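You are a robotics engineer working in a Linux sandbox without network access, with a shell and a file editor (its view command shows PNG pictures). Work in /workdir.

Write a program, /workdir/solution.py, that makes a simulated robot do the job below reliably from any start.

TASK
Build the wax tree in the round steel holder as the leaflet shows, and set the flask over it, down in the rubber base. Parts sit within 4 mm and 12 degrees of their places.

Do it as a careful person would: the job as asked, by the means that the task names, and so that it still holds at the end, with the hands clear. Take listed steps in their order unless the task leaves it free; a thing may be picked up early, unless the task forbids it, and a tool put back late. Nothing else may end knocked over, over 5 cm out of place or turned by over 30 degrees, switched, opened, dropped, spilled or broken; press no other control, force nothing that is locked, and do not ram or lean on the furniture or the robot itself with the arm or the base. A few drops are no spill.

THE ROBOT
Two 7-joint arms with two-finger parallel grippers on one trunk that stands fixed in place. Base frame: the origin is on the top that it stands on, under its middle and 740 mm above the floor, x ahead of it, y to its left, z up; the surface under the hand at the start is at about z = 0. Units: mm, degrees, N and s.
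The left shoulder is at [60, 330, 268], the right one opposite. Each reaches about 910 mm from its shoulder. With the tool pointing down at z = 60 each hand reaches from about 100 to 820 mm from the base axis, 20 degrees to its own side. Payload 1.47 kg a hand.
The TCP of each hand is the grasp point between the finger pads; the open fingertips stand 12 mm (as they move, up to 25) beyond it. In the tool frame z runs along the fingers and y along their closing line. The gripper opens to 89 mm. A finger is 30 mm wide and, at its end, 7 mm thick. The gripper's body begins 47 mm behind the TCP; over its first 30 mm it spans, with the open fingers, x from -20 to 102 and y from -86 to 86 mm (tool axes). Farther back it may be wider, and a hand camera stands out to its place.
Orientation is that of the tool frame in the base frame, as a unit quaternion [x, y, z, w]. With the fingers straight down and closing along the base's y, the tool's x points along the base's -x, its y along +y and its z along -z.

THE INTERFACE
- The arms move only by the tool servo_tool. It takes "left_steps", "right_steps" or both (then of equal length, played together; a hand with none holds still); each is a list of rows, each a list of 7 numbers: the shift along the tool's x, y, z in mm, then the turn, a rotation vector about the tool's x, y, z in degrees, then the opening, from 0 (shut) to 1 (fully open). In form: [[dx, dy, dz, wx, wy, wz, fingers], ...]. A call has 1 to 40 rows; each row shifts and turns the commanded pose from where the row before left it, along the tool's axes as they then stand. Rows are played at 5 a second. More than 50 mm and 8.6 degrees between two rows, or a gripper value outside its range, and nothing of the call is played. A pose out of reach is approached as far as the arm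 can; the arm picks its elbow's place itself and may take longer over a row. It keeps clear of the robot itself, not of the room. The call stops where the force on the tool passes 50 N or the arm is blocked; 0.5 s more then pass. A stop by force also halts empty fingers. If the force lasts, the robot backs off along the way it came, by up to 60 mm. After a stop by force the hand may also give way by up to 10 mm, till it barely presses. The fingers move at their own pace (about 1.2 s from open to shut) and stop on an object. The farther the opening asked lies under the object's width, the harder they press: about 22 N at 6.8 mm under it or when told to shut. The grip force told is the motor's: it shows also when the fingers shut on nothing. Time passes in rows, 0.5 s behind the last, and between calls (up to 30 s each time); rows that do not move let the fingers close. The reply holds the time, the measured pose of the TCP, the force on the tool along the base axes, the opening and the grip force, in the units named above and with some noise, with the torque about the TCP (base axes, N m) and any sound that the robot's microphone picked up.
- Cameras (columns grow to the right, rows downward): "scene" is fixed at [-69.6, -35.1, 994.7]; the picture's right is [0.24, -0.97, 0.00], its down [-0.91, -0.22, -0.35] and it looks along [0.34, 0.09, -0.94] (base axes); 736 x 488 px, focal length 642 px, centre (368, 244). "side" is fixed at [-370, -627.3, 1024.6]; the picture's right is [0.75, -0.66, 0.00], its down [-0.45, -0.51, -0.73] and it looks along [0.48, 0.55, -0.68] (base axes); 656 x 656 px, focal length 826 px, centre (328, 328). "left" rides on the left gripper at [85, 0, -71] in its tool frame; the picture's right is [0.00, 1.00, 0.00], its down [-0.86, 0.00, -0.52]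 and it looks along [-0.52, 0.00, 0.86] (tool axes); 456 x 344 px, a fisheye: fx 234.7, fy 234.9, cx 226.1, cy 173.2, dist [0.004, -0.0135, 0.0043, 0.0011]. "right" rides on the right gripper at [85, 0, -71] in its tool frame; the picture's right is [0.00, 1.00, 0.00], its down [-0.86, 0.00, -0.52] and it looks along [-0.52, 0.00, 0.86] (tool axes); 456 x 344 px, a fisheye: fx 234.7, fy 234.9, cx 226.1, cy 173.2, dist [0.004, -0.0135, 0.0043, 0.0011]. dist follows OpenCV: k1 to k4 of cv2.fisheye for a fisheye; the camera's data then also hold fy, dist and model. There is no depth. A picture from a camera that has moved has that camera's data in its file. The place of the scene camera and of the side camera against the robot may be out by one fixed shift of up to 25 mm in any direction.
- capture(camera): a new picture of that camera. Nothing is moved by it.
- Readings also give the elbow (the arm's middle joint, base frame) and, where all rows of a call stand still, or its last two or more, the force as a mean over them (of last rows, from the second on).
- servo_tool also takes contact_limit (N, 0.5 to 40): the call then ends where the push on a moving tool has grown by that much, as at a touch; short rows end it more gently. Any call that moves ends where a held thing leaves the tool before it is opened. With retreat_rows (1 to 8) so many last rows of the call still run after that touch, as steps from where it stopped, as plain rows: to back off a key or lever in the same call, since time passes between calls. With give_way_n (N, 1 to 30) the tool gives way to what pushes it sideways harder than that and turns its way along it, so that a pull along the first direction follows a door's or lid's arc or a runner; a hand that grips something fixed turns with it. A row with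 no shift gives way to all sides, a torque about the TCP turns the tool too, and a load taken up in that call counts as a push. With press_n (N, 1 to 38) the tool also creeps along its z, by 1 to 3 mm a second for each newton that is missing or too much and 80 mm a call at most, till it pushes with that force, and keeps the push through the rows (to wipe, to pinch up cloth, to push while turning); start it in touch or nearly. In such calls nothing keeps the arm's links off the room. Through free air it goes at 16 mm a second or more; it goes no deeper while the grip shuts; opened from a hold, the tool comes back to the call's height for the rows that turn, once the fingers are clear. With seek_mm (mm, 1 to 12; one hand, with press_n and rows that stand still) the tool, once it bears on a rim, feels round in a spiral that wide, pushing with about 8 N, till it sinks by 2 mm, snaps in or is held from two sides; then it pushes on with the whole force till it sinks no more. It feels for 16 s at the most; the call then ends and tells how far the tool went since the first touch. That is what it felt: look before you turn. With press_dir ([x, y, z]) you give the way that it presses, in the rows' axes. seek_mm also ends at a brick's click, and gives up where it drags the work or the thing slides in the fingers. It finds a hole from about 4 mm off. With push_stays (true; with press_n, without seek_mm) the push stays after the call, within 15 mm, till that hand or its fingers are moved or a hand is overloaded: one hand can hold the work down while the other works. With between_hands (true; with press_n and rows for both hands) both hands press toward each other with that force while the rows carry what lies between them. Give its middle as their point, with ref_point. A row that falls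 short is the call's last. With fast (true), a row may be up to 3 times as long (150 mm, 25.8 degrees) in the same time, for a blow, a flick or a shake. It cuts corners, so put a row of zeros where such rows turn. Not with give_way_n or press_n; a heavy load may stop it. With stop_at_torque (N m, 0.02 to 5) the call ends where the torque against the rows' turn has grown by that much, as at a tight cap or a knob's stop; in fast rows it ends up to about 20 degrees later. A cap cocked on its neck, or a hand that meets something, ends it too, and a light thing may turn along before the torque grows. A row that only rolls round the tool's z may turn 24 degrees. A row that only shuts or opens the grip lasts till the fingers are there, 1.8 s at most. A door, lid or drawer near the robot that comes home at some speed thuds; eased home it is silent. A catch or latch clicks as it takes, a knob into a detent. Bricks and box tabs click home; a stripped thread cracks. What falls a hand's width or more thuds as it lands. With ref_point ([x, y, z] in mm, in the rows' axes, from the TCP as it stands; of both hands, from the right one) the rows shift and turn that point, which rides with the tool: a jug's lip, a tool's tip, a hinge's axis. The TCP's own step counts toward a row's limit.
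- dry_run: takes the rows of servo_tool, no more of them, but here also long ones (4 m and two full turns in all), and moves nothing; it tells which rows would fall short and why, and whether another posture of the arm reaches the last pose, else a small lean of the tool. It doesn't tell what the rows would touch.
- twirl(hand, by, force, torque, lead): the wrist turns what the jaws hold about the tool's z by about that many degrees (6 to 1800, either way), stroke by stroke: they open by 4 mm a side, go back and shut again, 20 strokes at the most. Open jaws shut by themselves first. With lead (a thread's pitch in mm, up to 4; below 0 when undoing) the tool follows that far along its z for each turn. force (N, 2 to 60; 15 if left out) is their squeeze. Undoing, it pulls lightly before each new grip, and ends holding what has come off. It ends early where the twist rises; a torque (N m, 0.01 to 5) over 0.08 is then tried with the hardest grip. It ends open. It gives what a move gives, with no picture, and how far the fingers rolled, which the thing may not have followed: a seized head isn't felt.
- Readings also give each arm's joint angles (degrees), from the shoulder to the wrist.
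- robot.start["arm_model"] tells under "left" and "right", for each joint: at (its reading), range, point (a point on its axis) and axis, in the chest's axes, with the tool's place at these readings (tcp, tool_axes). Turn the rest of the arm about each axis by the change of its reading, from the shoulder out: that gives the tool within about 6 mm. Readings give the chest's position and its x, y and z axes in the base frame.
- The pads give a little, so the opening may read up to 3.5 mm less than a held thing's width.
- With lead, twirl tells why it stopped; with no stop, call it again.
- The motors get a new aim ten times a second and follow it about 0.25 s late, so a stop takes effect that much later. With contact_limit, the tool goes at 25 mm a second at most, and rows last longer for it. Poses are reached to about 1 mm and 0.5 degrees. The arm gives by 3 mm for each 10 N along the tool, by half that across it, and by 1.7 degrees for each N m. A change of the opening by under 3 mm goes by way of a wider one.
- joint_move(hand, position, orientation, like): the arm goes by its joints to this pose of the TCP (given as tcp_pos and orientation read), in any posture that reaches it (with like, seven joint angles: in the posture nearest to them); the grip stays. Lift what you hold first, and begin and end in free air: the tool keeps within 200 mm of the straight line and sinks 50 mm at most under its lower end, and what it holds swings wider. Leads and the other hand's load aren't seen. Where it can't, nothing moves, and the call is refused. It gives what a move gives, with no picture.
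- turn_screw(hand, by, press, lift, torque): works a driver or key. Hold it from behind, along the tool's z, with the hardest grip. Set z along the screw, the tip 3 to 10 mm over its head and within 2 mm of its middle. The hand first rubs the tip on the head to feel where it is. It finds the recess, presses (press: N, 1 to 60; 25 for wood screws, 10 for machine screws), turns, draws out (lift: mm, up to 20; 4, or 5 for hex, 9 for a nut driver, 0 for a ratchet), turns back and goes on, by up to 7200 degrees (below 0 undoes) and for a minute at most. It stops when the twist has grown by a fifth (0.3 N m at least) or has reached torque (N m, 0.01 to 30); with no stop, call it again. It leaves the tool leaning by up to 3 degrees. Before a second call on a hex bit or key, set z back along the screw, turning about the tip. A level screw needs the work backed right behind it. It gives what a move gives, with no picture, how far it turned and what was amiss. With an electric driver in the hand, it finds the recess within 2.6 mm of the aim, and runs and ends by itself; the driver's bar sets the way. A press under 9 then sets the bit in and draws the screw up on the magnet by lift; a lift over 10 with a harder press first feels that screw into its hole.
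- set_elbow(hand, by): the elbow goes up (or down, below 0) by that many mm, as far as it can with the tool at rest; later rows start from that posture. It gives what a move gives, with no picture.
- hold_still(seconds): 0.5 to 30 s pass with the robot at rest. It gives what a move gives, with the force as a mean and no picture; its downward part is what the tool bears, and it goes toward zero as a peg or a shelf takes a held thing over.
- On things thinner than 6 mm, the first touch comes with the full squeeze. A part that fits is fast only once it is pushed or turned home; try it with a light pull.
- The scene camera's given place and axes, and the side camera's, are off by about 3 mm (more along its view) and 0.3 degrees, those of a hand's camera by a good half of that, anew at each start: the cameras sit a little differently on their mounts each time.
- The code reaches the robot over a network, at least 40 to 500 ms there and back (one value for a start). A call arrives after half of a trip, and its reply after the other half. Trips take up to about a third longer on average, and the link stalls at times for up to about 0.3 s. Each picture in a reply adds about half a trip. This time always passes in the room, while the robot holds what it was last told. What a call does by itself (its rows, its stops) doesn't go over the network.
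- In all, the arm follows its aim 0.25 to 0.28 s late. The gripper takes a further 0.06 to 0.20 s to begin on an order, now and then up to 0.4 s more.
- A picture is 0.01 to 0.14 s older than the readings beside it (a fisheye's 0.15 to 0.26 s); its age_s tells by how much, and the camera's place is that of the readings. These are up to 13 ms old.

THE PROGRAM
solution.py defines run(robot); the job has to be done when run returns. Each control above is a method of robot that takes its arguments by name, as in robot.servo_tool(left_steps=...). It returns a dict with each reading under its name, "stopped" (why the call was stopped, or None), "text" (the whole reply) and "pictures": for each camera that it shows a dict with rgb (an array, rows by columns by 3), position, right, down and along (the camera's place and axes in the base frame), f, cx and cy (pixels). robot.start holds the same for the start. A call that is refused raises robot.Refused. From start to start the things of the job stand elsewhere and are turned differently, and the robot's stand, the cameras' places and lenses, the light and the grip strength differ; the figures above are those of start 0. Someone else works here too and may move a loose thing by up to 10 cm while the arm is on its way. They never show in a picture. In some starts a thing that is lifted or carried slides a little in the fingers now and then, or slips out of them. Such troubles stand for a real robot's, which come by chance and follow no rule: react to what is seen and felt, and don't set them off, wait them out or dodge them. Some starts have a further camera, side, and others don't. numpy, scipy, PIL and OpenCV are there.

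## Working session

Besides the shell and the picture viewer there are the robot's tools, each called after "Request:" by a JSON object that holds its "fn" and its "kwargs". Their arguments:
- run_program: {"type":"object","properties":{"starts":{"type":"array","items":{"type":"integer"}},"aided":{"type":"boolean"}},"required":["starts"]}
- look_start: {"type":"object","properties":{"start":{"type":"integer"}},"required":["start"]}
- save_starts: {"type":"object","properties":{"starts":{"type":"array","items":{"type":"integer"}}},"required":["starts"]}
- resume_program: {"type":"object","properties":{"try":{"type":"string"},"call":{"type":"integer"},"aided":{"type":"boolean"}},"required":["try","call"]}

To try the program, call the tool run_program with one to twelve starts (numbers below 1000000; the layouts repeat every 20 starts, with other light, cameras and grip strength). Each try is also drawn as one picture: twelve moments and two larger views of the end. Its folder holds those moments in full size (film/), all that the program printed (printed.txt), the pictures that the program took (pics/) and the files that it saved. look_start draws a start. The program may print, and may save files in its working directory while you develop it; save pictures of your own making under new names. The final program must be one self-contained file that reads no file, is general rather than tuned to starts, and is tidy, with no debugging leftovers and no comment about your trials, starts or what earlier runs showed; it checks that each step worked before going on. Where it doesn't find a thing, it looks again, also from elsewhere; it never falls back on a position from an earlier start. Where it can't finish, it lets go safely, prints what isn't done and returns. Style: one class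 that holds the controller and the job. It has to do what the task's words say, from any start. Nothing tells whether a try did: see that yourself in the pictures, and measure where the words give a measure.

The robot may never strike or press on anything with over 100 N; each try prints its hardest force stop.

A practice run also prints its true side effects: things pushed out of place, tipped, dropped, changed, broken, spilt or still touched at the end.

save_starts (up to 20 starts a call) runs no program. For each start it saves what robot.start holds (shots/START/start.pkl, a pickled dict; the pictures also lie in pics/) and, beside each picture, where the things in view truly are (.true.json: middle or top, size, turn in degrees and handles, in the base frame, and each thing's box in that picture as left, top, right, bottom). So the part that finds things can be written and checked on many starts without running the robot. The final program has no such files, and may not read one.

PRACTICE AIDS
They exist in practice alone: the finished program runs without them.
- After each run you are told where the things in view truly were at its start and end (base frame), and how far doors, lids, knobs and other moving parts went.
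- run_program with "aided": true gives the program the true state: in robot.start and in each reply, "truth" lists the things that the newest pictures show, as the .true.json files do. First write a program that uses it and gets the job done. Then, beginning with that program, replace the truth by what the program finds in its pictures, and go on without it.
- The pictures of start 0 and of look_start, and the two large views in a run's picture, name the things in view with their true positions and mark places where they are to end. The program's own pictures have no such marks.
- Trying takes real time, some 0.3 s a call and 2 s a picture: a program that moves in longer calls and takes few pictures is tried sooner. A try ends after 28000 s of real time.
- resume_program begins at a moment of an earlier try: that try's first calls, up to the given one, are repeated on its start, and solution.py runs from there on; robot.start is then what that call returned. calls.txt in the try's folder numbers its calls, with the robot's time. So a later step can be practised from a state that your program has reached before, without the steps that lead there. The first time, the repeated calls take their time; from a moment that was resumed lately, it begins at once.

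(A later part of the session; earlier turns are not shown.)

```bash
cd /workdir && cat src/2_shapes.py src/3_vision.py src/4_motion.py
```

```text
# ---------------------------------------------------------------- the things

def circle(r, z, x=0.0, y=0.0, n=24):
    a = np.linspace(0, 2 * np.pi, n, endpoint=False)
    return np.stack([x + r * np.cos(a), y + r * np.sin(a), np.full(n, z)], 1)


def lathe(profile, x=0.0, n=24):
    return np.concatenate([circle(r, z, x, n=n) for r, z in profile])


def turned_skin(profile, step, x=0.0):
    """Points on the surface that a profile of (radius, height) sweeps out."""
    rings = []
    for a, b in zip(profile, profile[1:]):
        for r, z in np.linspace(a, b, int(norm(np.subtract(a, b)) / step) + 2):
            rings.append(circle(r, z, x, n=int(2 * np.pi * r / step) + 1))
    return np.concatenate(rings)


def box_skin(low, high, step):
    """Points on the top and the sides of a box."""
    axes = [np.linspace(a, b, int((b - a) / step) + 2) for a, b in zip(low, high)]
    P = np.stack(np.meshgrid(*axes), -1).reshape(-1, 3)
    return P[(P[:, :2] == low[:2]).any(1) | (P == high).any(1)]


# ---------------------------------------------------------------- pictures

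def make_view(picture, hand, tool, opening):
    """A picture with its camera and its colours told as ratios to the colour of the mat."""
    u, _, vt = np.linalg.svd(np.array([picture["right"], picture["down"], picture["along"]]).T)
    rgb = np.asarray(picture["rgb"], np.float32)
    smooth = cv2.GaussianBlur(rgb, (0, 0), 2)[::4, ::4].reshape(-1, 3)
    smooth = smooth[smooth.min(1) > 25]
    green = smooth[:, 1] ** 2 / (smooth[:, 0] * smooth[:, 2])
    mat = np.median(smooth[green > np.percentile(green, 70)], axis=0)
    return SimpleNamespace(
        hand=hand, tool=tool, opening=opening, camera=pose(u @ vt, picture["position"]),
        focal=np.array([picture["f"], picture["fy"]]), dist=list(picture["dist"])[::-1] + [1],
        centre=np.array([picture["cx"], picture["cy"]]), colour=(rgb / mat).astype(np.float32))


def project(view, points, camera=None):
    P = apply(inv(view.camera if camera is None else camera), points)
    r = norm(P[..., :2], axis=-1, keepdims=True) + 1e-9
    t = np.minimum(np.arctan2(r, P[..., 2:]), 1.5)
    return view.centre + view.focal * P[..., :2] * t * np.polyval(view.dist, t * t) / r


def sight_lines(view, pixels):
    xy = (np.asarray(pixels, float) - view.centre) / view.focal
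    t = d = norm(xy, axis=-1, keepdims=True) + 1e-9
    for _ in range(5):
        t = d / np.polyval(view.dist, t * t)
    return np.concatenate([xy / d * np.sin(t), np.cos(t)], -1) @ view.camera[:3, :3].T


def at_height(view, pixel, z):
    eye, line = view.camera[:3, 3], sight_lines(view, pixel)
    return eye + line * (z - eye[2]) / min(line[2], -0.05)


def sample(image, pixels):
    pixels = np.asarray(pixels, np.float32)
    return cv2.remap(image, pixels[..., 0], pixels[..., 1], cv2.INTER_LINEAR)


class Setback(Exception):
    """A step did not work out; the job looks again and tries once more."""


class WaxTreeJob:
    # ------------------------------------------------------------ state and readings

    def __init__(self, robot):
        self.robot = robot
        self.readings = robot.start
        self.aim = {hand: self.tool(hand) for hand in HANDS}
        self.jaws = {hand: min(self.opening(hand), 89) for hand in HANDS}
        self.load = {hand: None for hand in HANDS}
        self.mount = {hand: np.eye(4) for hand in HANDS}
        self.things = []
        self.random = np.random.default_rng(0)
        self.furnish(None)

    def tool(self, hand):
        R = Rotation.from_quat(self.readings[hand + "_orientation"]).as_matrix()
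        return pose(R, self.readings[hand + "_tcp_pos"])

    def joints(self, hand):
        return np.array(self.readings[hand + "_joint angles"], float)

    def opening(self, hand):
        return self.readings[hand + "_gripper_width"]

    # ------------------------------------------------------------ free room

    def furnish(self, holder):
        """Sets up what stands fixed; until the holder is found, at its nearest possible place."""
        x, y = (225, -85) if holder is None else holder[:2]
        self.walls = np.array([x + 400, y + 555])
        slope = np.linspace(0, 1, 36)[:, None] * [165, 0, 262]
        edge = np.outer(np.arange(y - 760, y + (400 if holder is None else 245), 9.0), Y)
        leaflets = (edge[:, None] + slope).reshape(-1, 3) + (x + 183) * X
        side = 50 if holder is None else y
        neighbour = box_skin((x - 150, side - 560, 0), (x + 190, side - 345, 85), 10)
        mast = [turned_skin([(47, 0), (47, 100)], 6), box_skin((-110, -28, 98), (74, 28, 122), 6),
                turned_skin([(26, 120), (26, 900)], 20)]
        self.fixed = np.concatenate([leaflets, neighbour, *mast])
        self.survey_room()

    def survey_room(self):
        """Gathers the points that the arms must keep clear of."""
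        standing = [apply(t.T, SHAPES[t.kind].skin) for t in self.things if t.T is not None]
        self.room = np.concatenate([self.fixed, *standing])
        self.tall = cKDTree(self.room[self.room[:, 2] > 48])

    def arm_gaps(self, hand, q, other):
        """The spare room of an arm in each posture, with the other arm in the given one."""
        C = forward(hand, q)[1]
        arm = (LINK > 0) & (LINK < 6)
        room = self.tall.query(C[:, arm], distance_upper_bound=120)[0]
        room = np.minimum(room, C[:, arm, 2] - 45) - RADIUS[arm]
        walls = (self.walls - C[:, LINK > 0, :2]).min(2) - RADIUS[LINK > 0]
        i, j = np.nonzero((LINK - LINK[:, None] > 2) & (LINK[:, None] < 4))
        itself = norm(C[:, i] - C[:, j], axis=2) - RADIUS[i] - RADIUS[j]
        D = forward(OTHER[hand], other)[1][0]
        apart = norm(C[:, 5:, None] - D, axis=3) - RADIUS[5:, None] - RADIUS - 30 * (LINK > 0)
        return np.min([room.min(1) - 8, walls.min(1), itself.min(1), apart.min((1, 2))], axis=0)

    @staticmethod
    def hand_gaps(T, boxes, points):
        """The spare room of boxes that ride on a tool pose, against points and the table."""
        tips = apply(T, corners(boxes))
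        low, high = tips.min((0, 1)) - 25, tips.max((0, 1)) + 25
        near = points[((points > low) & (points < high)).all(1)]
        return np.minimum(box_gaps(boxes, apply(inv(T), near)), tips[..., 2].min(1))

    def postures(self, hand, T, other=PARKED):
        """The free postures for a tool pose and what each costs, the best first."""
        q = inverse(hand, T)
        cost = 0.1 * (np.maximum(0, abs(q - EASY) - EASY_SPAN) ** 2).sum(1)
        cost += abs(q) @ [0.1, 0, 0.2, 0, 0.3, 0, 0] + 0.3 * abs(q - self.joints(hand)).max(1)
        q, cost = q[cost < 400], cost[cost < 400]
        if not len(q):
            return q, cost
        gap = self.arm_gaps(hand, q, other)
        cost += 3 * np.maximum(0, 25 - gap)
        order = [k for k in np.argsort(cost) if gap[k] > 0]
        return q[order], cost[order]

    @staticmethod
    def posture_near(hand, T, like):
        q = inverse(hand, T, spare=2)
        if len(q):
            best = q[norm(q - like, axis=1).argmin()]
            return best if abs(best - like).max() < 45 else None
        return None

    # ------------------------------------------------------------ long moves

    def carried_boxes(self, hand):
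        boxes, load = hand_boxes(self.opening(hand)), self.load[hand]
        if load is None:
            return boxes
        P = apply(load.grip, SHAPES[load.kind].skin)
        return np.concatenate([boxes, [[P.min(0), P.max(0)]]])

    def leg_gaps(self, hand, q):
        boxes = self.carried_boxes(hand)
        by_hand = [self.hand_gaps(T, boxes, self.room).min() for T in forward(hand, q)[0]]
        return np.array([self.arm_gaps(hand, q, self.joints(OTHER[hand])), by_hand])

    def leg_is_free(self, hand, a, b):
        """Whether the straight way between two postures has room; less is asked close to its ends."""
        C = forward(hand, np.linspace(a, b, 9))[1]
        length = norm(np.diff(C, axis=0), axis=2).max(1).sum()
        gaps = self.leg_gaps(hand, np.linspace(a, b, int(length / 18) + 3))
        way = np.linspace(0, length, gaps.shape[1]) / 10
        wanted = np.minimum(gaps[:, :1] - 2 + way, gaps[:, -1:] - 2 + way[::-1])
        return bool((gaps >= np.minimum(wanted, [[0], [16]])).all())

    def route(self, hand, goal):
        """Postures that lead freely from the present one to the goal, or None."""
        start = self.joints(hand)
        if self.leg_is_free(hand, start, goal):
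            return [goal]
        nodes = [PARKED]
        for q, lift in itertools.product((start, goal, (start + goal) / 2), (50, 130, 240)):
            nodes.append(self.posture_near(hand, shifted(forward(hand, q)[0][0], lift * Z), q))
        nodes = [q for q in nodes if q is not None]
        nodes += [nodes[k % len(nodes)] + self.random.normal(0, 18, 7) for k in range(24)]
        nodes = np.clip(nodes, LOW + 5, HIGH - 5)
        nodes = np.vstack([start, goal, nodes[(self.leg_gaps(hand, nodes).T > [0, 16]).all(1)]])
        steps = abs(nodes[:, None] - nodes)
        cost, checked = steps.max(2) + 0.2 * steps.sum(2) + 45, set()
        cost[0, 1] = cost[1, 0] = np.inf
        while len(checked) < 60:
            before = dijkstra(cost, indices=1, return_predecessors=True)[1]
            if before[0] < 0:
                break
            path = [0]
            while path[-1] != 1:
                path.append(before[path[-1]])
            for a, b in set(zip(path, path[1:])) - checked:
                checked.add((a, b))
                if not self.leg_is_free(hand, nodes[a], nodes[b]):
                    cost[a, b] = cost[b, a] = np.inf
                    break
            else:
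                return list(nodes[path[1:]])
        return None

    def swing(self, hand, a, b):
        """One leg by the joints, halved until the tool keeps close to its straight line."""
        T = forward(hand, np.linspace(a, b, 13))[0]
        P = T[:, :3, 3]
        bow = norm(P - np.linspace(P[0], P[-1], 13), axis=1).max()
        if bow > 150 or P[:, 2].min() < min(P[0, 2], P[-1, 2]) - 35:
            self.swing(hand, a, (a + b) / 2)
            self.swing(hand, (a + b) / 2, b)
            return
        try:
            self.readings = self.robot.joint_move(
                hand=hand, position=P[-1].tolist(), like=b.tolist(),
                orientation=Rotation.from_matrix(T[-1, :3, :3]).as_quat().tolist())
        except self.robot.Refused as refusal:
            raise Setback(f"the {hand} arm refused a move: {refusal}")
        self.aim[hand] = T[-1]
        if self.readings["stopped"]:
            self.aim[hand] = self.tool(hand)
            raise Setback(f"the {hand} arm was stopped on its way")

    def travel(self, hand, goal, then=()):
        """Goes to a posture. The other arm makes way for it and for the postures to follow."""
        other = OTHER[hand]
        room = self.arm_gaps(hand, np.array([goal, *then]), self.joints(other)).min()
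        way = self.route(hand, goal) if room > 0 or self.is_parked(other) else None
        if way is None and not self.is_parked(other):
            self.park(other)
            way = self.route(hand, goal)
        if way is None:
            raise Setback(f"no free way for the {hand} arm")
        for q in way:
            self.swing(hand, self.joints(hand), q)

    def is_parked(self, hand):
        return abs(self.joints(hand) - PARKED).max() < 3

    def park(self, hand):
        if not self.is_parked(hand):
            way = self.route(hand, PARKED)
            if way is None:
                raise Setback(f"no free way to park the {hand} arm")
            for q in way:
                self.swing(hand, self.joints(hand), q)

    # ------------------------------------------------------------ short moves

    def rows(self, hand, start, T, step):
        spin, shift = turn_vector(start[:3, :3].T @ T[:3, :3]), T[:3, 3] - start[:3, 3]
        n = int(min(36, max(1, np.ceil(norm(shift) / step), np.ceil(norm(spin) / 8))))
        return [[*((start[:3, :3] @ turn(spin * k / n)).T @ shift / n).tolist(),
                 *(spin / n).tolist(), float(self.jaws[hand] / 89)] for k in range(n)]

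    def slide(self, hand, T, step=20, still=0, **options):
        """A straight move; tells whether it was stopped on the way."""
        rows = self.rows(hand, self.aim[hand], T, step)
        rows += [[0] * 6 + rows[-1][6:]] * still
        self.readings = self.robot.servo_tool(**{hand + "_steps": rows}, **options)
        stopped = bool(self.readings["stopped"])
        astray = norm(self.tool(hand)[:3, 3] - T[:3, 3]) > 3
        self.aim[hand] = self.tool(hand) if stopped or astray else T
        return stopped

    def set_jaws(self, hand, opening, still=1):
        self.jaws[hand] = float(np.clip(opening, 0, 89))
        self.slide(hand, self.aim[hand], still=still)
```

```bash
cd /workdir && cat dev_head.py ex.py fit0.py tr.py crops.py cam.py
```

```text
import pickle
np.set_printoptions(precision=1,suppress=True,linewidth=220)
class Tap:
    """development only: logs every call and keeps the pictures with the truth"""
    def __init__(s,r): s._r=r;s.Refused=r.Refused;s.start=r.start;s.n=0;s.t=0;s.quiet=False;s.truth=None
    def __getattr__(s,name):
        def call(**kw):
            try: o=getattr(s._r,name)(**kw)
            except s.Refused as e: print('   !REFUSED',name,e);raise
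            s.n+=1;s.t=o.get('time_s',s.t)
            if name=='capture':
                t=o.get('truth');s.truth=t['things'] if isinstance(t,dict) else t
                pickle.dump(dict(o,truth=s.truth),open('cap%04d.pkl'%s.n,'wb'))
            if name in('servo_tool','joint_move','hold_still') and not s.quiet:
                h=kw.get('hand') or ('left' if 'left_steps' in kw else 'right')
                snd=[l for l in o['text'].split('\n') if 'sound' in l or 'heard' in l or 'short' in l]
                print('   #%d %.0fs %s %s'%(s.n,s.t,name[:5],h[0]),np.array(o[h+'_tcp_pos']),'F',np.array(o[h+'_wrist_force']),'w',o[h+'_gripper_width'],np.array(o[h+'_joint angles']).round().astype(int) if name[0]=='j' else '',(o['stopped'] or '')[:110],snd or '')
            return o
        return call
SHAPES={}
def cam_tool(p,yaw,tilt):
    R=tool_axes(yaw,tilt);return pose(R,np.array(p,float)-R@[85,0,-71])
def rough_holder(v):
    gx,gy=np.meshgrid(np.arange(120,460,2.),np.arange(-190,160,2.),indexing='ij')
    c=np.log(sample(v.colour,project(v,np.stack([gx,gy,0*gx+6],-1)))+.03)
    a,b=c[...,0]-c[...,1],c[...,2]-c[...,1]
    m=((a>.13)&(b>.02)&(a<.6)&(c[...,1]>-.6)).astype(np.float32)
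    r=np.hypot(*np.mgrid[-40:41,-40:41])*2;k=((r<62)/(r<62).sum()-((r>66)&(r<78))/((r>66)&(r<78)).sum()).astype(np.float32)
    s=cv2.filter2D(m,-1,k);i=np.unravel_index(s.argmax(),s.shape);return np.array([gx[i],gy[i],0]),s.max()
def aimed(P,d,yaw,tilt,off,roll=0):
    R=tool_axes(yaw,tilt)@rx(roll);v=R@[-np.sin(np.radians(off)),0,np.cos(np.radians(off))]
    return pose(R,P-v*d-R@[85,0,-71])
def run(robot):
    r=Tap(robot);j=WaxTreeJob(r)
    j.walls[1]=490
    def shot(h,T,tag):
        q,c=j.postures(h,T)
        if not len(q): print('no posture',h,T[:3,3]);return
        try: j.travel(h,q[0])
        except Setback as e: print(e);return
        o=r.capture(camera=h);print('PIC',r.n,tag,h);return make_view(o['pictures'][h],h,j.tool(h),89)
    j.park('left')
    VR=[((370,-20,330),180,-10),((440,-70,270),180,-15),((440,-260,270),150,-15),((290,-270,270),180,0),((230,-130,270),180,5)]
    VL=[((230,110,270),180,5),((300,300,270),180,5),((340,400,270),-140,-10),((440,320,270),-170,-15),((440,120,270),180,-15)]
    V=[shot('right',cam_tool(*a),'survey') for a in VR]
    H,s=rough_holder(V[0]);print('holder',H,s);j.furnish(H)
    def calib(h,sg):
        for yaw,tilt,off,d in ((-90,-20,20,185),(-90,25,15,185),(180,0,15,175),(90,-20,20,185),(90,25,15,185)):
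            shot(h,aimed(H+5*Z,d,yaw*sg,tilt,off),'calib')
    calib('right',1);time.sleep(.5);r.capture(camera='right');print('PIC',r.n,'again right')
    j.park('right')
    for a in VL: shot('left',cam_tool(*a),'survey')
    calib('left',-1);j.park('left');r.capture(camera='scene');print('PIC',r.n,'scene scene')
from crops import *
from base import rx,ry,rz
from scipy.spatial.transform import Rotation as Rot
from scipy.ndimage import gaussian_filter1d
import copy
def ring(r,z,x=0,y=0,n=24):
    a=np.linspace(0,2*np.pi,n,endpoint=False);return np.stack([x+r*np.cos(a),y+r*np.sin(a),z+0*a],1)
def lathe(prof,x=0,y=0,n=24): return np.concatenate([ring(r,z,x,y,n) for r,z in prof])
def box(x0,x1,y0,y1,z0,z1): return np.array([[x,y,z] for x in(x0,x1) for y in(y0,y1) for z in(z0,z1)],float)
def trunk(p,L):
    return [lathe([(p['pr']-p['ch'],0),(p['pr'],p['ch']),(p['pr'],L-p['ch']),(p['pr']-p['ch'],L)]),lathe([(p['r'],p['z0']),(p['r'],L-p['z1'])])]
def runner(p):
    H=[lathe([(p['hr'],0),(p['hr'],p['hz'])])]
    for k in range(5):
        R=rz(72*k);H+=[lathe([(p['sr'],0),(p['sr'],p['sz'])],p['R'])@R.T,(lathe([(p['ar'],5),(p['ar'],26)],n=8)[:,[2,1,0]]+[0,0,p['az']])@R.T]
    return H
def band(secs,cz,n=24):
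    S=[]
    for k in range(n+1):
        a=2*np.pi*k/n;S.append(np.array([[r*np.sin(a),w,cz+r*np.cos(a)] for r,w in secs(a)]))
    return [np.concatenate(S[k:k+2]) for k in range(n)]
def stem(p,top): return lathe([(p['sr']-p['ch'],0),(p['sr'],p['ch']),(p['sr'],top)],n=12)
def signet(p):
    def secs(a):
        a=np.degrees(abs((a+np.pi)%(2*np.pi)-np.pi))
        ro=np.interp(a,[0,15,30,45,60,90,180],[p['o0'],p['o15'],p['o30'],p['o45'],p['o60'],p['o90'],p['o180']]);w=np.interp(a,[0,30,60,90,135,180],[p['w0'],p['w30'],p['w60'],p['w90'],p['w135'],p['w180']]);c=p['c']
        return [(p['ri'],s*(w-c)) for s in(1,-1)]+[((p['ri']+ro)/2,s*w) for s in(1,-1)]+[(ro,s*(w-p['c2'])) for s in(1,-1)]
    return band(secs,p['cz'])+[stem(p,p['cz']-p['ri']-.5)]
def blue(p):
    def secs(a): return [(r,s*w) for s in(1,-1) for r,w in((p['ri'],p['w']-.4),(p['ri']+.7,p['w']),(p['ro']-p['c'],p['w']),(p['ro'],p['w']*.5))]
    return band(secs,p['cz'])+[stem(p,p['cz']-p['ri']-.5)]
def heart(p):
    H=[lathe([(2.7,0),(3.4,.7),(3.4,7)]),lathe([(p['cr'],p['z0']),(p['cr'],p['z1']),(p['cr2'],p['z2'])])]
    for s in(1,-1):
        d=np.concatenate([ring(p['lr'],0,s*p['lx'],p['lz']),[[s*p['bx'],p['bz'],0],[-s*p['bx'],p['bz'],0]]]);H.append(np.concatenate([np.c_[d[:,0],np.full(len(d),t*p['w']),d[:,1]] for t in(1,-1)]))
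    return H
def contour(H,cam,step=1.5,curves=()):
    V=np.concatenate(list(H)+list(curves));uv=cam.proj(V);lo=np.floor(uv.min(0))-4;size=(np.ceil(uv.max(0))+4-lo).astype(int)
    mask=np.zeros((size[1]*4,size[0]*4),np.uint8);I=[];J=[];o=0
    for h in H:
        u=uv[o:o+len(h)].astype(np.float32);k=cv2.convexHull(u,returnPoints=False)[:,0]
        cv2.fillConvexPoly(mask,np.round((u[k]-lo)*4*16).astype(np.int32),1,8,4);I.append(k+o);J.append(np.roll(k,-1)+o);o+=len(h)
    nh=sum(len(i) for i in I)
    for c in curves: k=np.arange(len(c));I.append(k+o);J.append(np.roll(k,-1)+o);o+=len(c)
    I=np.concatenate(I);J=np.concatenate(J);d=uv[J]-uv[I];L=np.linalg.norm(d,axis=1)+1e-9;cum=np.r_[0,np.cumsum(L)]
    s=np.arange(step/2,cum[-1],step);e=np.searchsorted(cum,s)-1;t=(s-cum[e])/L[e];n=np.c_[d[e,1],-d[e,0]]/L[e,None];u=uv[I[e]]+d[e]*t[:,None]
    ok=np.ones(len(e),bool)
    for off in(.6,2):
        q=np.round((u+n*off-lo)*4).astype(int);ok&=mask[q[:,1],q[:,0]]==0
    ok|=e>=nh
    return I[e][ok],J[e][ok],t[ok],n[ok]
def measure(cam,uv,n,rng,col=None):
    s=np.arange(-rng-2,rng+2.01,.5);X=(uv[:,None]+s[None,:,None]*n[:,None]).astype(np.float32)
    P=cv2.remap(cam.rgb.astype(np.float32),X[...,0],X[...,1],cv2.INTER_CUBIC)
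    if col is None: g=np.linalg.norm(gaussian_filter1d(P,1.3,axis=1,order=1),axis=2)
    else:
        c=np.array(col)/np.linalg.norm(col);v=np.linalg.norm(P-(P@c)[...,None]*c,axis=2);g=gaussian_filter1d(v,1.5,axis=1,order=1)
    k=(g*np.exp(-.5*(s/rng)**2))[:,4:-4].argmax(1)+4;i=np.arange(len(k))
    for _ in range(2): k=np.clip(k+(g[i,k+1]>g[i,k]).astype(int)-(g[i,k-1]>g[i,k]),2,len(s)-3)
    a,b,c=g[i,k-1],g[i,k],g[i,k+1];den=a-2*b+c
    off=s[k]+.5*np.clip(.5*(a-c)/np.minimum(den,-1e-6),-1,1)
    h,w=cam.rgb.shape[:2];ok=(uv[:,0]>4)&(uv[:,0]<w-5)&(uv[:,1]>4)&(uv[:,1]<h-5)
    return off,np.clip(b/2,0,1)*ok
def shifted(c,d):
    o=copy.copy(c);o.p=c.p+np.array(d[:3])@c.R;o.R=Rot.from_rotvec(np.radians(d[3:6])).as_matrix()@c.R;return o
def solve(jobs,p,free,rngs=(5,4,3,2,2,1.5,1.5,1.5),grad=False):
    """jobs: (model(p)->(hulls,curves), cams, colour, camera key)"""
    names=list(free);x0=np.array([p[k] for k in names],float);sig=np.array([free[k] for k in names]);x=x0.copy()
    P=lambda x:{**p,**dict(zip(names,x))}
    cal=lambda q,key:[q.get(key+str(i),0) for i in range(6)]
    for it,rng in enumerate(rngs):
        obs=[];q=P(x)
        for ji,(m,cams,col,key) in enumerate(jobs):
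            H,Cv=m(q);V=np.concatenate(list(H)+list(Cv))
            for c in cams:
                c2=shifted(c,cal(q,key));I,J,t,n=contour(H,c2,curves=Cv);uv=c2.proj(V[I]*(1-t[:,None])+V[J]*t[:,None]);off,w=measure(c,uv,n,rng,None if grad and it>3 else col)
                obs.append((ji,c,I,J,t,n,(uv*n).sum(1)+off,w))
        def res(x,split=False):
            q=P(x);Vs=[np.concatenate(sum(map(list,j[0](q)),[])) for j in jobs]
            r=[(shifted(c,cal(q,jobs[ji][3])).proj(Vs[ji][I]*(1-t[:,None])+Vs[ji][J]*t[:,None])*n).sum(1)-y for ji,c,I,J,t,n,y,w in obs]
            return r if split else np.concatenate(r)
        w0=np.concatenate([o[-1] for o in obs]);r=res(x);Jm=np.stack([(res(x+np.eye(len(x))[i]*.01)-r)/.01 for i in range(len(x))],1);dx=np.zeros(len(x))
        for _ in range(5):
            w=w0/(1+((r+Jm@dx)/(rng/4))**2)/.25
            A=Jm.T@(Jm*w[:,None])+np.diag(1/sig**2);dx=-np.linalg.solve(A,Jm.T@(w*r)+(x-x0)/sig**2)
        x=x+dx
    print('median |r|',[round(float(np.median(abs(r))),2) for r in res(x,True)])
    sd=np.sqrt(np.diag(np.linalg.inv(A)))
    print(', '.join('%s=%.2f(%.2f)'%(k,v,s) for k,v,s in zip(names,x,sd)))
    return P(x)
def show(jobs,q,mm=None,n=4,name='v/l.png',out=440):
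    ims=[]
    for m,cams,col,key in jobs:
        H,Cv=m(q);V=np.concatenate(list(H)+list(Cv));c0=(V.max(0)+V.min(0))/2
        for c in cams:
            c2=shifted(c,[q.get(key+str(i),0) for i in range(6)]);im,pr=crop(c2,c0,mm or np.linalg.norm(V-c0,axis=1).max()*1.15,out);I,J,t,_=contour(H,c2,curves=Cv)
            for u in pr(V[I]*(1-t[:,None])+V[J]*t[:,None]): cv2.circle(im,tuple(int(a) for a in np.round(u)),1,(0,255,255),-1)
            ims.append(im)
    sheet(ims,n,name)
def place(H,q,k,z=0,tilt=0):
    R=rz(q.get(k+'a',0))@rx(q.get(k+'t',tilt))@ry(q.get(k+'u',0));return [h@R.T+[q[k+'x'],q[k+'y'],q.get(k+'z',z)] for h in H]
def sub(q,k): return {a[len(k):]:b for a,b in q.items() if a.startswith(k)}
import json,glob,pickle
def truth(s):
    T=[]
    for f in glob.glob(f'/workdir/shots/{s}/pics/*.true.json'):
        for t in json.load(open(f))['things']:
            if not any(u['name']==t['name'] and u['centre']==t['centre'] for u in T): T.append(t)
    return sorted(T,key=lambda t:t['name'])
if __name__=='__main__':
  for s in range(20):
    T=truth(s)
    print(s,len(T),' | '.join('%s %d,%d,%d y%d t%d'%(''.join(w[0] for w in t['name'].split()),*t['centre'],t['yaw'],t['tilt']) for t in T if 'blue' not in t['name'] or t['tilt']>0), '|| blue', [(int(t['centre'][0]),int(t['centre'][1]),int(t['yaw'])) for t in T if 'blue' in t['name']][::4])
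from cam import *
import glob,sys
def crop(c,P,mm=40,out=440,gam=.7):
    P=np.array(P,float);v=P-c.p;d=np.linalg.norm(v);v/=d
    r=np.cross(v,[0,0,1.]) if abs(v[2])<.97 else -c.R[0]
    r=r-v*(r@v);r/=np.linalg.norm(r);dn=np.cross(v,r)
    g=(np.arange(out)-out/2+.5)*2*mm/out
    X=P+g[None,:,None]*r+g[:,None,None]*dn
    uv=c.proj(X).astype(np.float32)
    im=cv2.remap(c.rgb[...,::-1],uv[...,0],uv[...,1],cv2.INTER_CUBIC)
    im=np.clip((im/255.)**gam*255,0,255).astype(np.uint8)
    def pr(Q):
        Q=np.asarray(Q,float)-c.p;s=d/(Q@v);return np.stack([(Q@r)*s,(Q@dn)*s],-1)*out/2/mm+out/2-.5
    return np.ascontiguousarray(im),pr
def sheet(ims,n=4,name='v/l.png'):
    while len(ims)%n: ims.append(ims[0]*0)
    cv2.imwrite(name,np.vstack([np.hstack(ims[i:i+n]) for i in range(0,len(ims),n)]))
def poly(im,pr,Q,col=(0,255,255),closed=True):
    cv2.polylines(im,[np.round(pr(Q)*16).astype(np.int32)],closed,col,1,cv2.LINE_AA,4)
def circ(c,r,n=48):
    a=np.linspace(0,2*np.pi,n,endpoint=False);return np.array(c,float)+r*np.stack([np.cos(a),np.sin(a),0*a],1)
import numpy as np, cv2, json
class Cam:
    def __init__(s,p):
        s.p=np.array(p['position'],float); R=np.array([p['right'],p['down'],p['along']],float)
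        u,_,vt=np.linalg.svd(R); s.R=u@vt
        s.f=p['f']; s.fy=p.get('fy',p['f']); s.cx=p['cx']; s.cy=p['cy']; s.k=p.get('dist'); s.fish=p.get('model')=='fisheye'
        s.rgb=p.get('rgb')
    def proj(s,P):
        q=(np.asarray(P,float)-s.p)@s.R.T
        if s.fish:
            r=np.hypot(q[...,0],q[...,1])+1e-12; t=np.arctan2(r,q[...,2]); t2=t*t; k=s.k
            d=t*(1+t2*(k[0]+t2*(k[1]+t2*(k[2]+t2*k[3]))))/r
        else: d=1/q[...,2]
        return np.stack([s.cx+s.f*q[...,0]*d,s.cy+s.fy*q[...,1]*d],-1)
    def ray(s,uv):
        uv=np.asarray(uv,float); x=(uv[...,0]-s.cx)/s.f; y=(uv[...,1]-s.cy)/s.fy
        if s.fish:
            d=np.hypot(x,y)+1e-12; t=d.copy(); k=s.k
            for _ in range(8):
                t2=t*t; t=d/(1+t2*(k[0]+t2*(k[1]+t2*(k[2]+t2*k[3]))))
            v=np.stack([x/d*np.sin(t),y/d*np.sin(t),np.cos(t)],-1)
        else:
            v=np.stack([x,y,np.ones_like(x)],-1); v/=np.linalg.norm(v,axis=-1,keepdims=True)
        return v@s.R
    def onz(s,uv,z=0):
        v=s.ray(uv); return s.p+v*((z-s.p[2])/v[...,2])[...,None]
def load(png):
    p=json.load(open(png[:-4]+'.json')); p['rgb']=cv2.imread(png)[...,::-1].copy(); return Cam(p)
def tri(cs,uvs):
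    A=np.zeros((3,3));b=np.zeros(3)
    for c,uv in zip(cs,uvs):
        v=c.ray(uv);M=np.eye(3)-np.outer(v,v);A+=M;b+=M@c.p
    return np.linalg.solve(A,b)
```

```bash
cd /workdir && ls runs/008_start0 runs/008_start0/pics | head -90 && cat runs/008_start0/calls.txt | head -60 && ls start0/pics && cat g1.py g2.py g3.py g4.py
```

```text
runs/008_start0:
calls.txt
cap0003.pkl
cap0005.pkl
cap0007.pkl
cap0009.pkl
cap0011.pkl
cap0013.pkl
cap0015.pkl
cap0017.pkl
cap0019.pkl
cap0021.pkl
cap0022.pkl
cap0025.pkl
cap0027.pkl
cap0029.pkl
cap0031.pkl
cap0033.pkl
cap0035.pkl
cap0037.pkl
cap0039.pkl
cap0041.pkl
cap0043.pkl
cap0045.pkl
film
film.png
pics
printed.txt
solution.py

runs/008_start0/pics:
000_left.json
000_left.png
000_right.json
000_right.png
000_scene.json
000_scene.png
000_side.json
000_side.png
004_right.json
004_right.png
006_right.json
006_right.png
008_right.json
008_right.png
011_right.json
011_right.png
013_right.json
013_right.png
016_right.json
016_right.png
018_right.json
018_right.png
021_right.json
021_right.png
023_right.json
023_right.png
026_right.json
026_right.png
027_right.json
027_right.png
031_left.json
031_left.png
033_left.json
033_left.png
035_left.json
035_left.png
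038_left.json
038_left.png
040_left.json
040_left.png
042_left.json
042_left.png
045_left.json
045_left.png
048_left.json
048_left.png
050_left.json
050_left.png
053_left.json
053_left.png
055_scene.json
055_scene.png
1 3.8 s joint_move
2 8.7 s joint_move
3 9.1 s capture
4 10.8 s joint_move
5 11.2 s capture
6 12.9 s joint_move
7 13.2 s capture
8 15.4 s joint_move
9 15.7 s capture
10 17.7 s joint_move
11 18.0 s capture
12 21.6 s joint_move
13 22.0 s capture
14 24.2 s joint_move
15 24.6 s capture
16 27.3 s joint_move
17 27.5 s capture
18 30.7 s joint_move
19 31.0 s capture
20 33.2 s joint_move
21 33.5 s capture
22 34.4 s capture
23 37.7 s joint_move
24 40.2 s joint_move
25 40.5 s capture
26 42.3 s joint_move
27 42.6 s capture
28 44.5 s joint_move
29 44.8 s capture
30 46.4 s joint_move
31 46.7 s capture
32 48.5 s joint_move
33 48.7 s capture
34 51.5 s joint_move
35 51.8 s capture
36 54.9 s joint_move
37 55.2 s capture
38 58.0 s joint_move
39 58.3 s capture
40 61.3 s joint_move
41 61.6 s capture
42 63.8 s joint_move
43 64.1 s capture
44 67.5 s joint_move
45 67.8 s capture
000_left.json
000_left.png
000_right.json
000_right.png
000_scene.json
000_scene.png
000_side.json
000_side.png
from fit0 import *
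C=[load(f) for f in sorted(glob.glob('runs/004_start0/pics/*_right.png'))[1:]]
D=[load(f) for f in sorted(glob.glob('runs/005_start0/pics/*_right.png'))[1:]]
RED=(150,35,38);PUR=(85,45,115);OLI=(72,75,45);BLU=(45,115,160)
p=dict(rx=274.4,ry=-308.4,ra=29+180,lx=255,ly=-149,sx=214,sy=-45,r2x=459.3,r2y=-30.6,r2a=171)
p.update({'R.'+k:v for k,v in dict(hr=7.3,hz=18,sr=5,sz=10,R=29,ar=2.3,az=2.5).items()})
p.update({'T.'+k:v for k,v in dict(pr=3.4,ch=.8,r=6,z0=7,z1=7,L=45,S=27).items()})
p.update({f'c{i}':0 for i in range(6)})
jobs=[(lambda q:(place(runner(sub(q,'R.')),q,'r'),[]),C[4:8],RED,'c'),(lambda q:(place(trunk(sub(q,'T.'),q['T.L']),q,'l'),[]),C[8:12],RED,'c'),(lambda q:(place(trunk(sub(q,'T.'),q['T.S']),q,'s'),[]),C[12:16],RED,'c')]
best=None
for a in (209,245):
    p['ra']=a;p["rx"]=270.5;p["ry"]=-307.4
    q=solve(jobs[:1],p,dict(rx=5,ry=5,ra=20),rngs=(8,8,6,5,4,3,2))
    best=q
p=best
free={k:(.3 if k in('c3','c4','c5') else 2) for k in p if not k.startswith('r2')}
for g in (False,True): q=solve(jobs,p,free,grad=g)
show(jobs,q)
import pickle;pickle.dump(q,open('q1.pkl','wb'))
from fit0 import *
import pickle
C=[load(f) for f in sorted(glob.glob('runs/004_start0/pics/*_right.png'))[1:]]
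D=[load(f) for f in sorted(glob.glob('runs/005_start0/pics/*_right.png'))[1:]]
RED=(150,35,38);PUR=(85,45,115);OLI=(72,75,45);BLU=(45,115,160)
q1=pickle.load(open('q1.pkl','rb'));cal={k:v for k,v in q1.items() if k[0]=='c'}
p=dict(cal,gx=302+20*np.sin(np.radians(19)),gy=71+20*np.cos(np.radians(19)),gz=1.8,ga=-19,gt=85,bx=214,by=65,bz=6.3,ba=-6,hx=320,hy=-87,hz=4,ha=112)
p.update({'G.'+k:v for k,v in dict(sr=1.7,ch=.7,cz=26,ri=9,o0=13.7,o15=14,o30=14.2,o45=12.8,o60=12,o90=11.3,o180=11,w0=5.5,w30=5.3,w60=4,w90=2.8,w135=2,w180=1.8,c=.5,c2=1).items()})
p.update({'B.'+k:v for k,v in dict(sr=1.7,ch=.7,cz=27,ri=9.2,ro=11.4,w=4.4,c=.8).items()})
p.update({'H.'+k:v for k,v in dict(cr=5,cr2=3,z0=7.5,z1=9,z2=15,lr=6.5,lx=5.5,lz=29.5,bx=2,bz=16,w=3.2).items()})
jobs=[(lambda q:(place(signet(sub(q,'G.')),q,'g'),[]),C[20:24],OLI,'c'),(lambda q:(place(blue(sub(q,'B.')),q,'b'),[]),C[24:28]+D[9:10],BLU,'c'),(lambda q:(place(heart(sub(q,'H.')),q,'h'),[]),C[16:20]+D[1:3],PUR,'c')]
for j,k in zip(jobs,'gbh'):
    p=solve([j],p,{a:3 for a in p if a[0]==k and a[1] in 'xya'})
    p=solve([j],p,{a:(2 if a[0]==k else .5) for a in p if a[0].lower()==k and a not in('hz','bz')},grad=True)
show(jobs,p,n=5,out=370)
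pickle.dump(p,open('q2.pkl','wb'))
from fit0 import *
import pickle
C=[load(f) for f in sorted(glob.glob('runs/004_start0/pics/*_right.png'))[1:]]
D=[load(f) for f in sorted(glob.glob('runs/005_start0/pics/*_right.png'))[1:]]
L=[load(f) for f in sorted(glob.glob('runs/005_start0/pics/*_left.png'))[1:]]
q1=pickle.load(open('q1.pkl','rb'));cal={k:v for k,v in q1.items() if k[0]=='c'}
p=dict(cal,bx=404,by=-260,hx=342,hy=-66,ha=0,sx=400,sy=101,sa=0,rx=204,ry=147,ra=-6.3,fx=450,fy=303)
p.update({'B.'+k:v for k,v in dict(r=56,z=19,r1=8,z1=17,r2=5,r3=51,z3=16,r4=51,z4=4).items()})
p.update({'H.'+k:v for k,v in dict(r=63,z=10,r1=57,r2=57,z2=4,w=12,l=85,lz=4,s=74,sr=4.5,sz=6).items()})
p.update({'S.'+k:v for k,v in dict(w=24,l=63,z=14,d=38,r=4).items()})
p.update({'R.'+k:v for k,v in dict(w=41,l=104,z=14,d=40,r=2.5,x=-20).items()})
p.update({'F.'+k:v for k,v in dict(r=50,z=150).items()})
def M(f,k):
    def m(q):
        H,Cv=f(sub(q,k.upper()+'.'));return place(H,q,k),place(Cv,q,k)
    return m
base=lambda p:([lathe([(p['r'],0),(p['r'],p['z'])],n=64)],[ring(p['r1'],p['z1']),ring(p['r2'],p['z1'])])
hold=lambda p:([lathe([(p['r'],0),(p['r'],p['z'])],n=64),box(-p['w'],p['w'],-p['l'],-50,0,p['lz']),box(-p['w'],p['w'],50,p['l'],0,p['lz'])],[ring(p['r1'],p['z'],n=64)])
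small=lambda p:([box(-p['w'],p['w'],-p['l'],p['l'],0,p['z'])],[ring(p['r'],p['z'],0,k*p['d']) for k in(-1,0,1)])
rack=lambda p:([box(-p['w'],p['w'],-p['l'],p['l'],0,p['z'])],[ring(p['r'],p['z'],p['x'],k*p['d']) for k in(-2,-1,0,1,2)])
flask=lambda p:([lathe([(p['r'],0),(p['r'],p['z'])],n=64)],[ring(p['r'],p['z'],n=64)])
jobs=[(M(base,'b'),C[:4],None,'c'),(M(hold,'h'),D[:4],None,'c'),(M(small,'s'),D[5:8],None,'c'),(M(rack,'r'),D[8:12],None,'c'),(M(flask,'f'),D[17:19]+L[:3],None,'c')]
for j,k in zip(jobs,'bhsrf'):
    p=solve([j],p,{a:3 for a in p if a[0]==k and a[1] in 'xya'},rngs=(10,8,6,5))
    p=solve([j],p,{a:3 for a in p if a[0].lower()==k},rngs=(6,6,5,4,3,2,2,1.5,1.5))
show(jobs,p,n=5,out=370)
pickle.dump(p,open('q3.pkl','wb'))
from fit0 import *
import pickle
D=[load(f) for f in sorted(glob.glob('runs/005_start0/pics/*_right.png'))[1:]]
L=[load(f) for f in sorted(glob.glob('runs/005_start0/pics/*_left.png'))[1:]]
q1=pickle.load(open('q1.pkl','rb'));cal={k:v for k,v in q1.items() if k[0]=='c'}
p=dict(cal,fx=457,fy=300)
p.update({'F.'+k:v for k,v in dict(r=49,z=132).items()})
def M(f,k):
    def m(q):
        H,Cv=f(sub(q,k.upper()+'.'));return place(H,q,k),place(Cv,q,k)
    return m
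flask=lambda p:([lathe([(p['r'],0),(p['r'],p['z'])],n=64)],[ring(p['r'],p['z'],n=64)])
jobs=[(M(flask,'f'),D[17:20],None,'c'),(M(flask,'f'),L[:3],None,'d')]
p=solve(jobs,p,{a:5 for a in p if a[0].lower()=='f'},rngs=(10,8,6,6,5,4,3,2,2,1.5,1.5))
show(jobs,p,n=3,out=520)
```

View /workdir/start0/pics/000_scene.png

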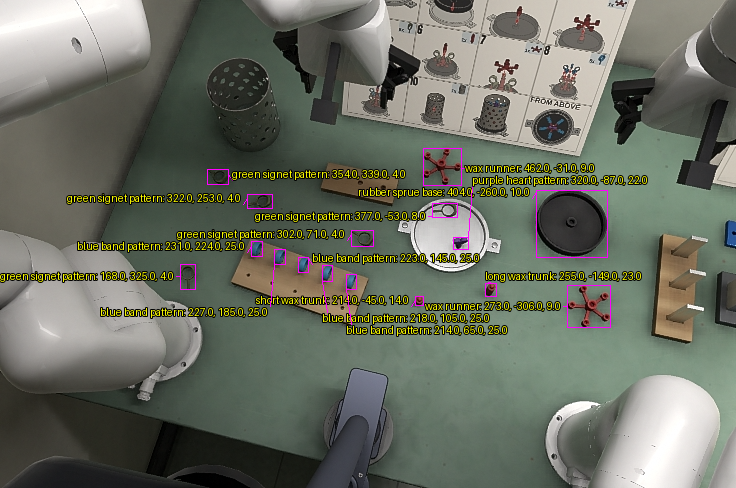

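```bash
cd /workdir && cat > dev_head.py <<'EOF'

import pickle,builtins
np.set_printoptions(precision=1,suppress=True,linewidth=220)
_log=open('log.txt','w')
def log(*a): builtins.print(*a,file=_log,flush=True)
class Tap:
    """development only: logs every call and keeps the pictures with the truth"""
    def __init__(s,r): s._r=r;s.Refused=r.Refused;s.start=r.start;s.n=0;s.t=0;s.quiet=False;s.truth=None;s.extra=None
    def __getattr__(s,name):
        def call(**kw):
            try: o=getattr(s._r,name)(**kw)
            except s.Refused as e: log('   !REFUSED',name,e);raise
            s.n+=1;s.t=o.get('time_s',s.t)
            if name=='capture':
                t=o.get('truth');s.truth=t['things'] if isinstance(t,dict) else t
                pickle.dump(dict(o,truth=s.truth,extra=s.extra() if s.extra else None),open('cap%04d.pkl'%s.n,'wb'))
                log('   #%d capture'%s.n,kw['camera'])
            elif name!='dry_run' and not s.quiet:
                h=kw.get('hand') or ('left' if 'left_steps' in kw else 'right')
                snd=[l for l in o['text'].split('\n') if 'sound' in l or 'heard' in l or 'short' in l]
                log('   #%d %.0fs %s %s'%(s.n,s.t,name[:5],h[0]),np.array(o[h+'_tcp_pos']),'F',np.array(o[h+'_wrist_force']),'w',o[h+'_gripper_width'],np.array(o[h+'_joint angles']).round().astype(int) if name[0]=='j' else '',(o['stopped'] or '')[:130],snd or '')
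            return o
        return call
EOF
sed -i 's/print(/log(/g' ex.py && cat src/*.py dev_head.py ex.py > solution.py && python -c "
import cv2,glob,numpy as np
f=sorted(glob.glob('runs/008_start9/pics/*_right.png'))[1:11]+sorted(glob.glob('runs/008_start9/pics/*_left.png'))[1:7]
I=[cv2.imread(a) for a in f]
cv2.imwrite('v/l.png',np.vstack([np.hstack(I[i:i+4]) for i in range(0,16,4)]))"
```

```text
(no output)
```

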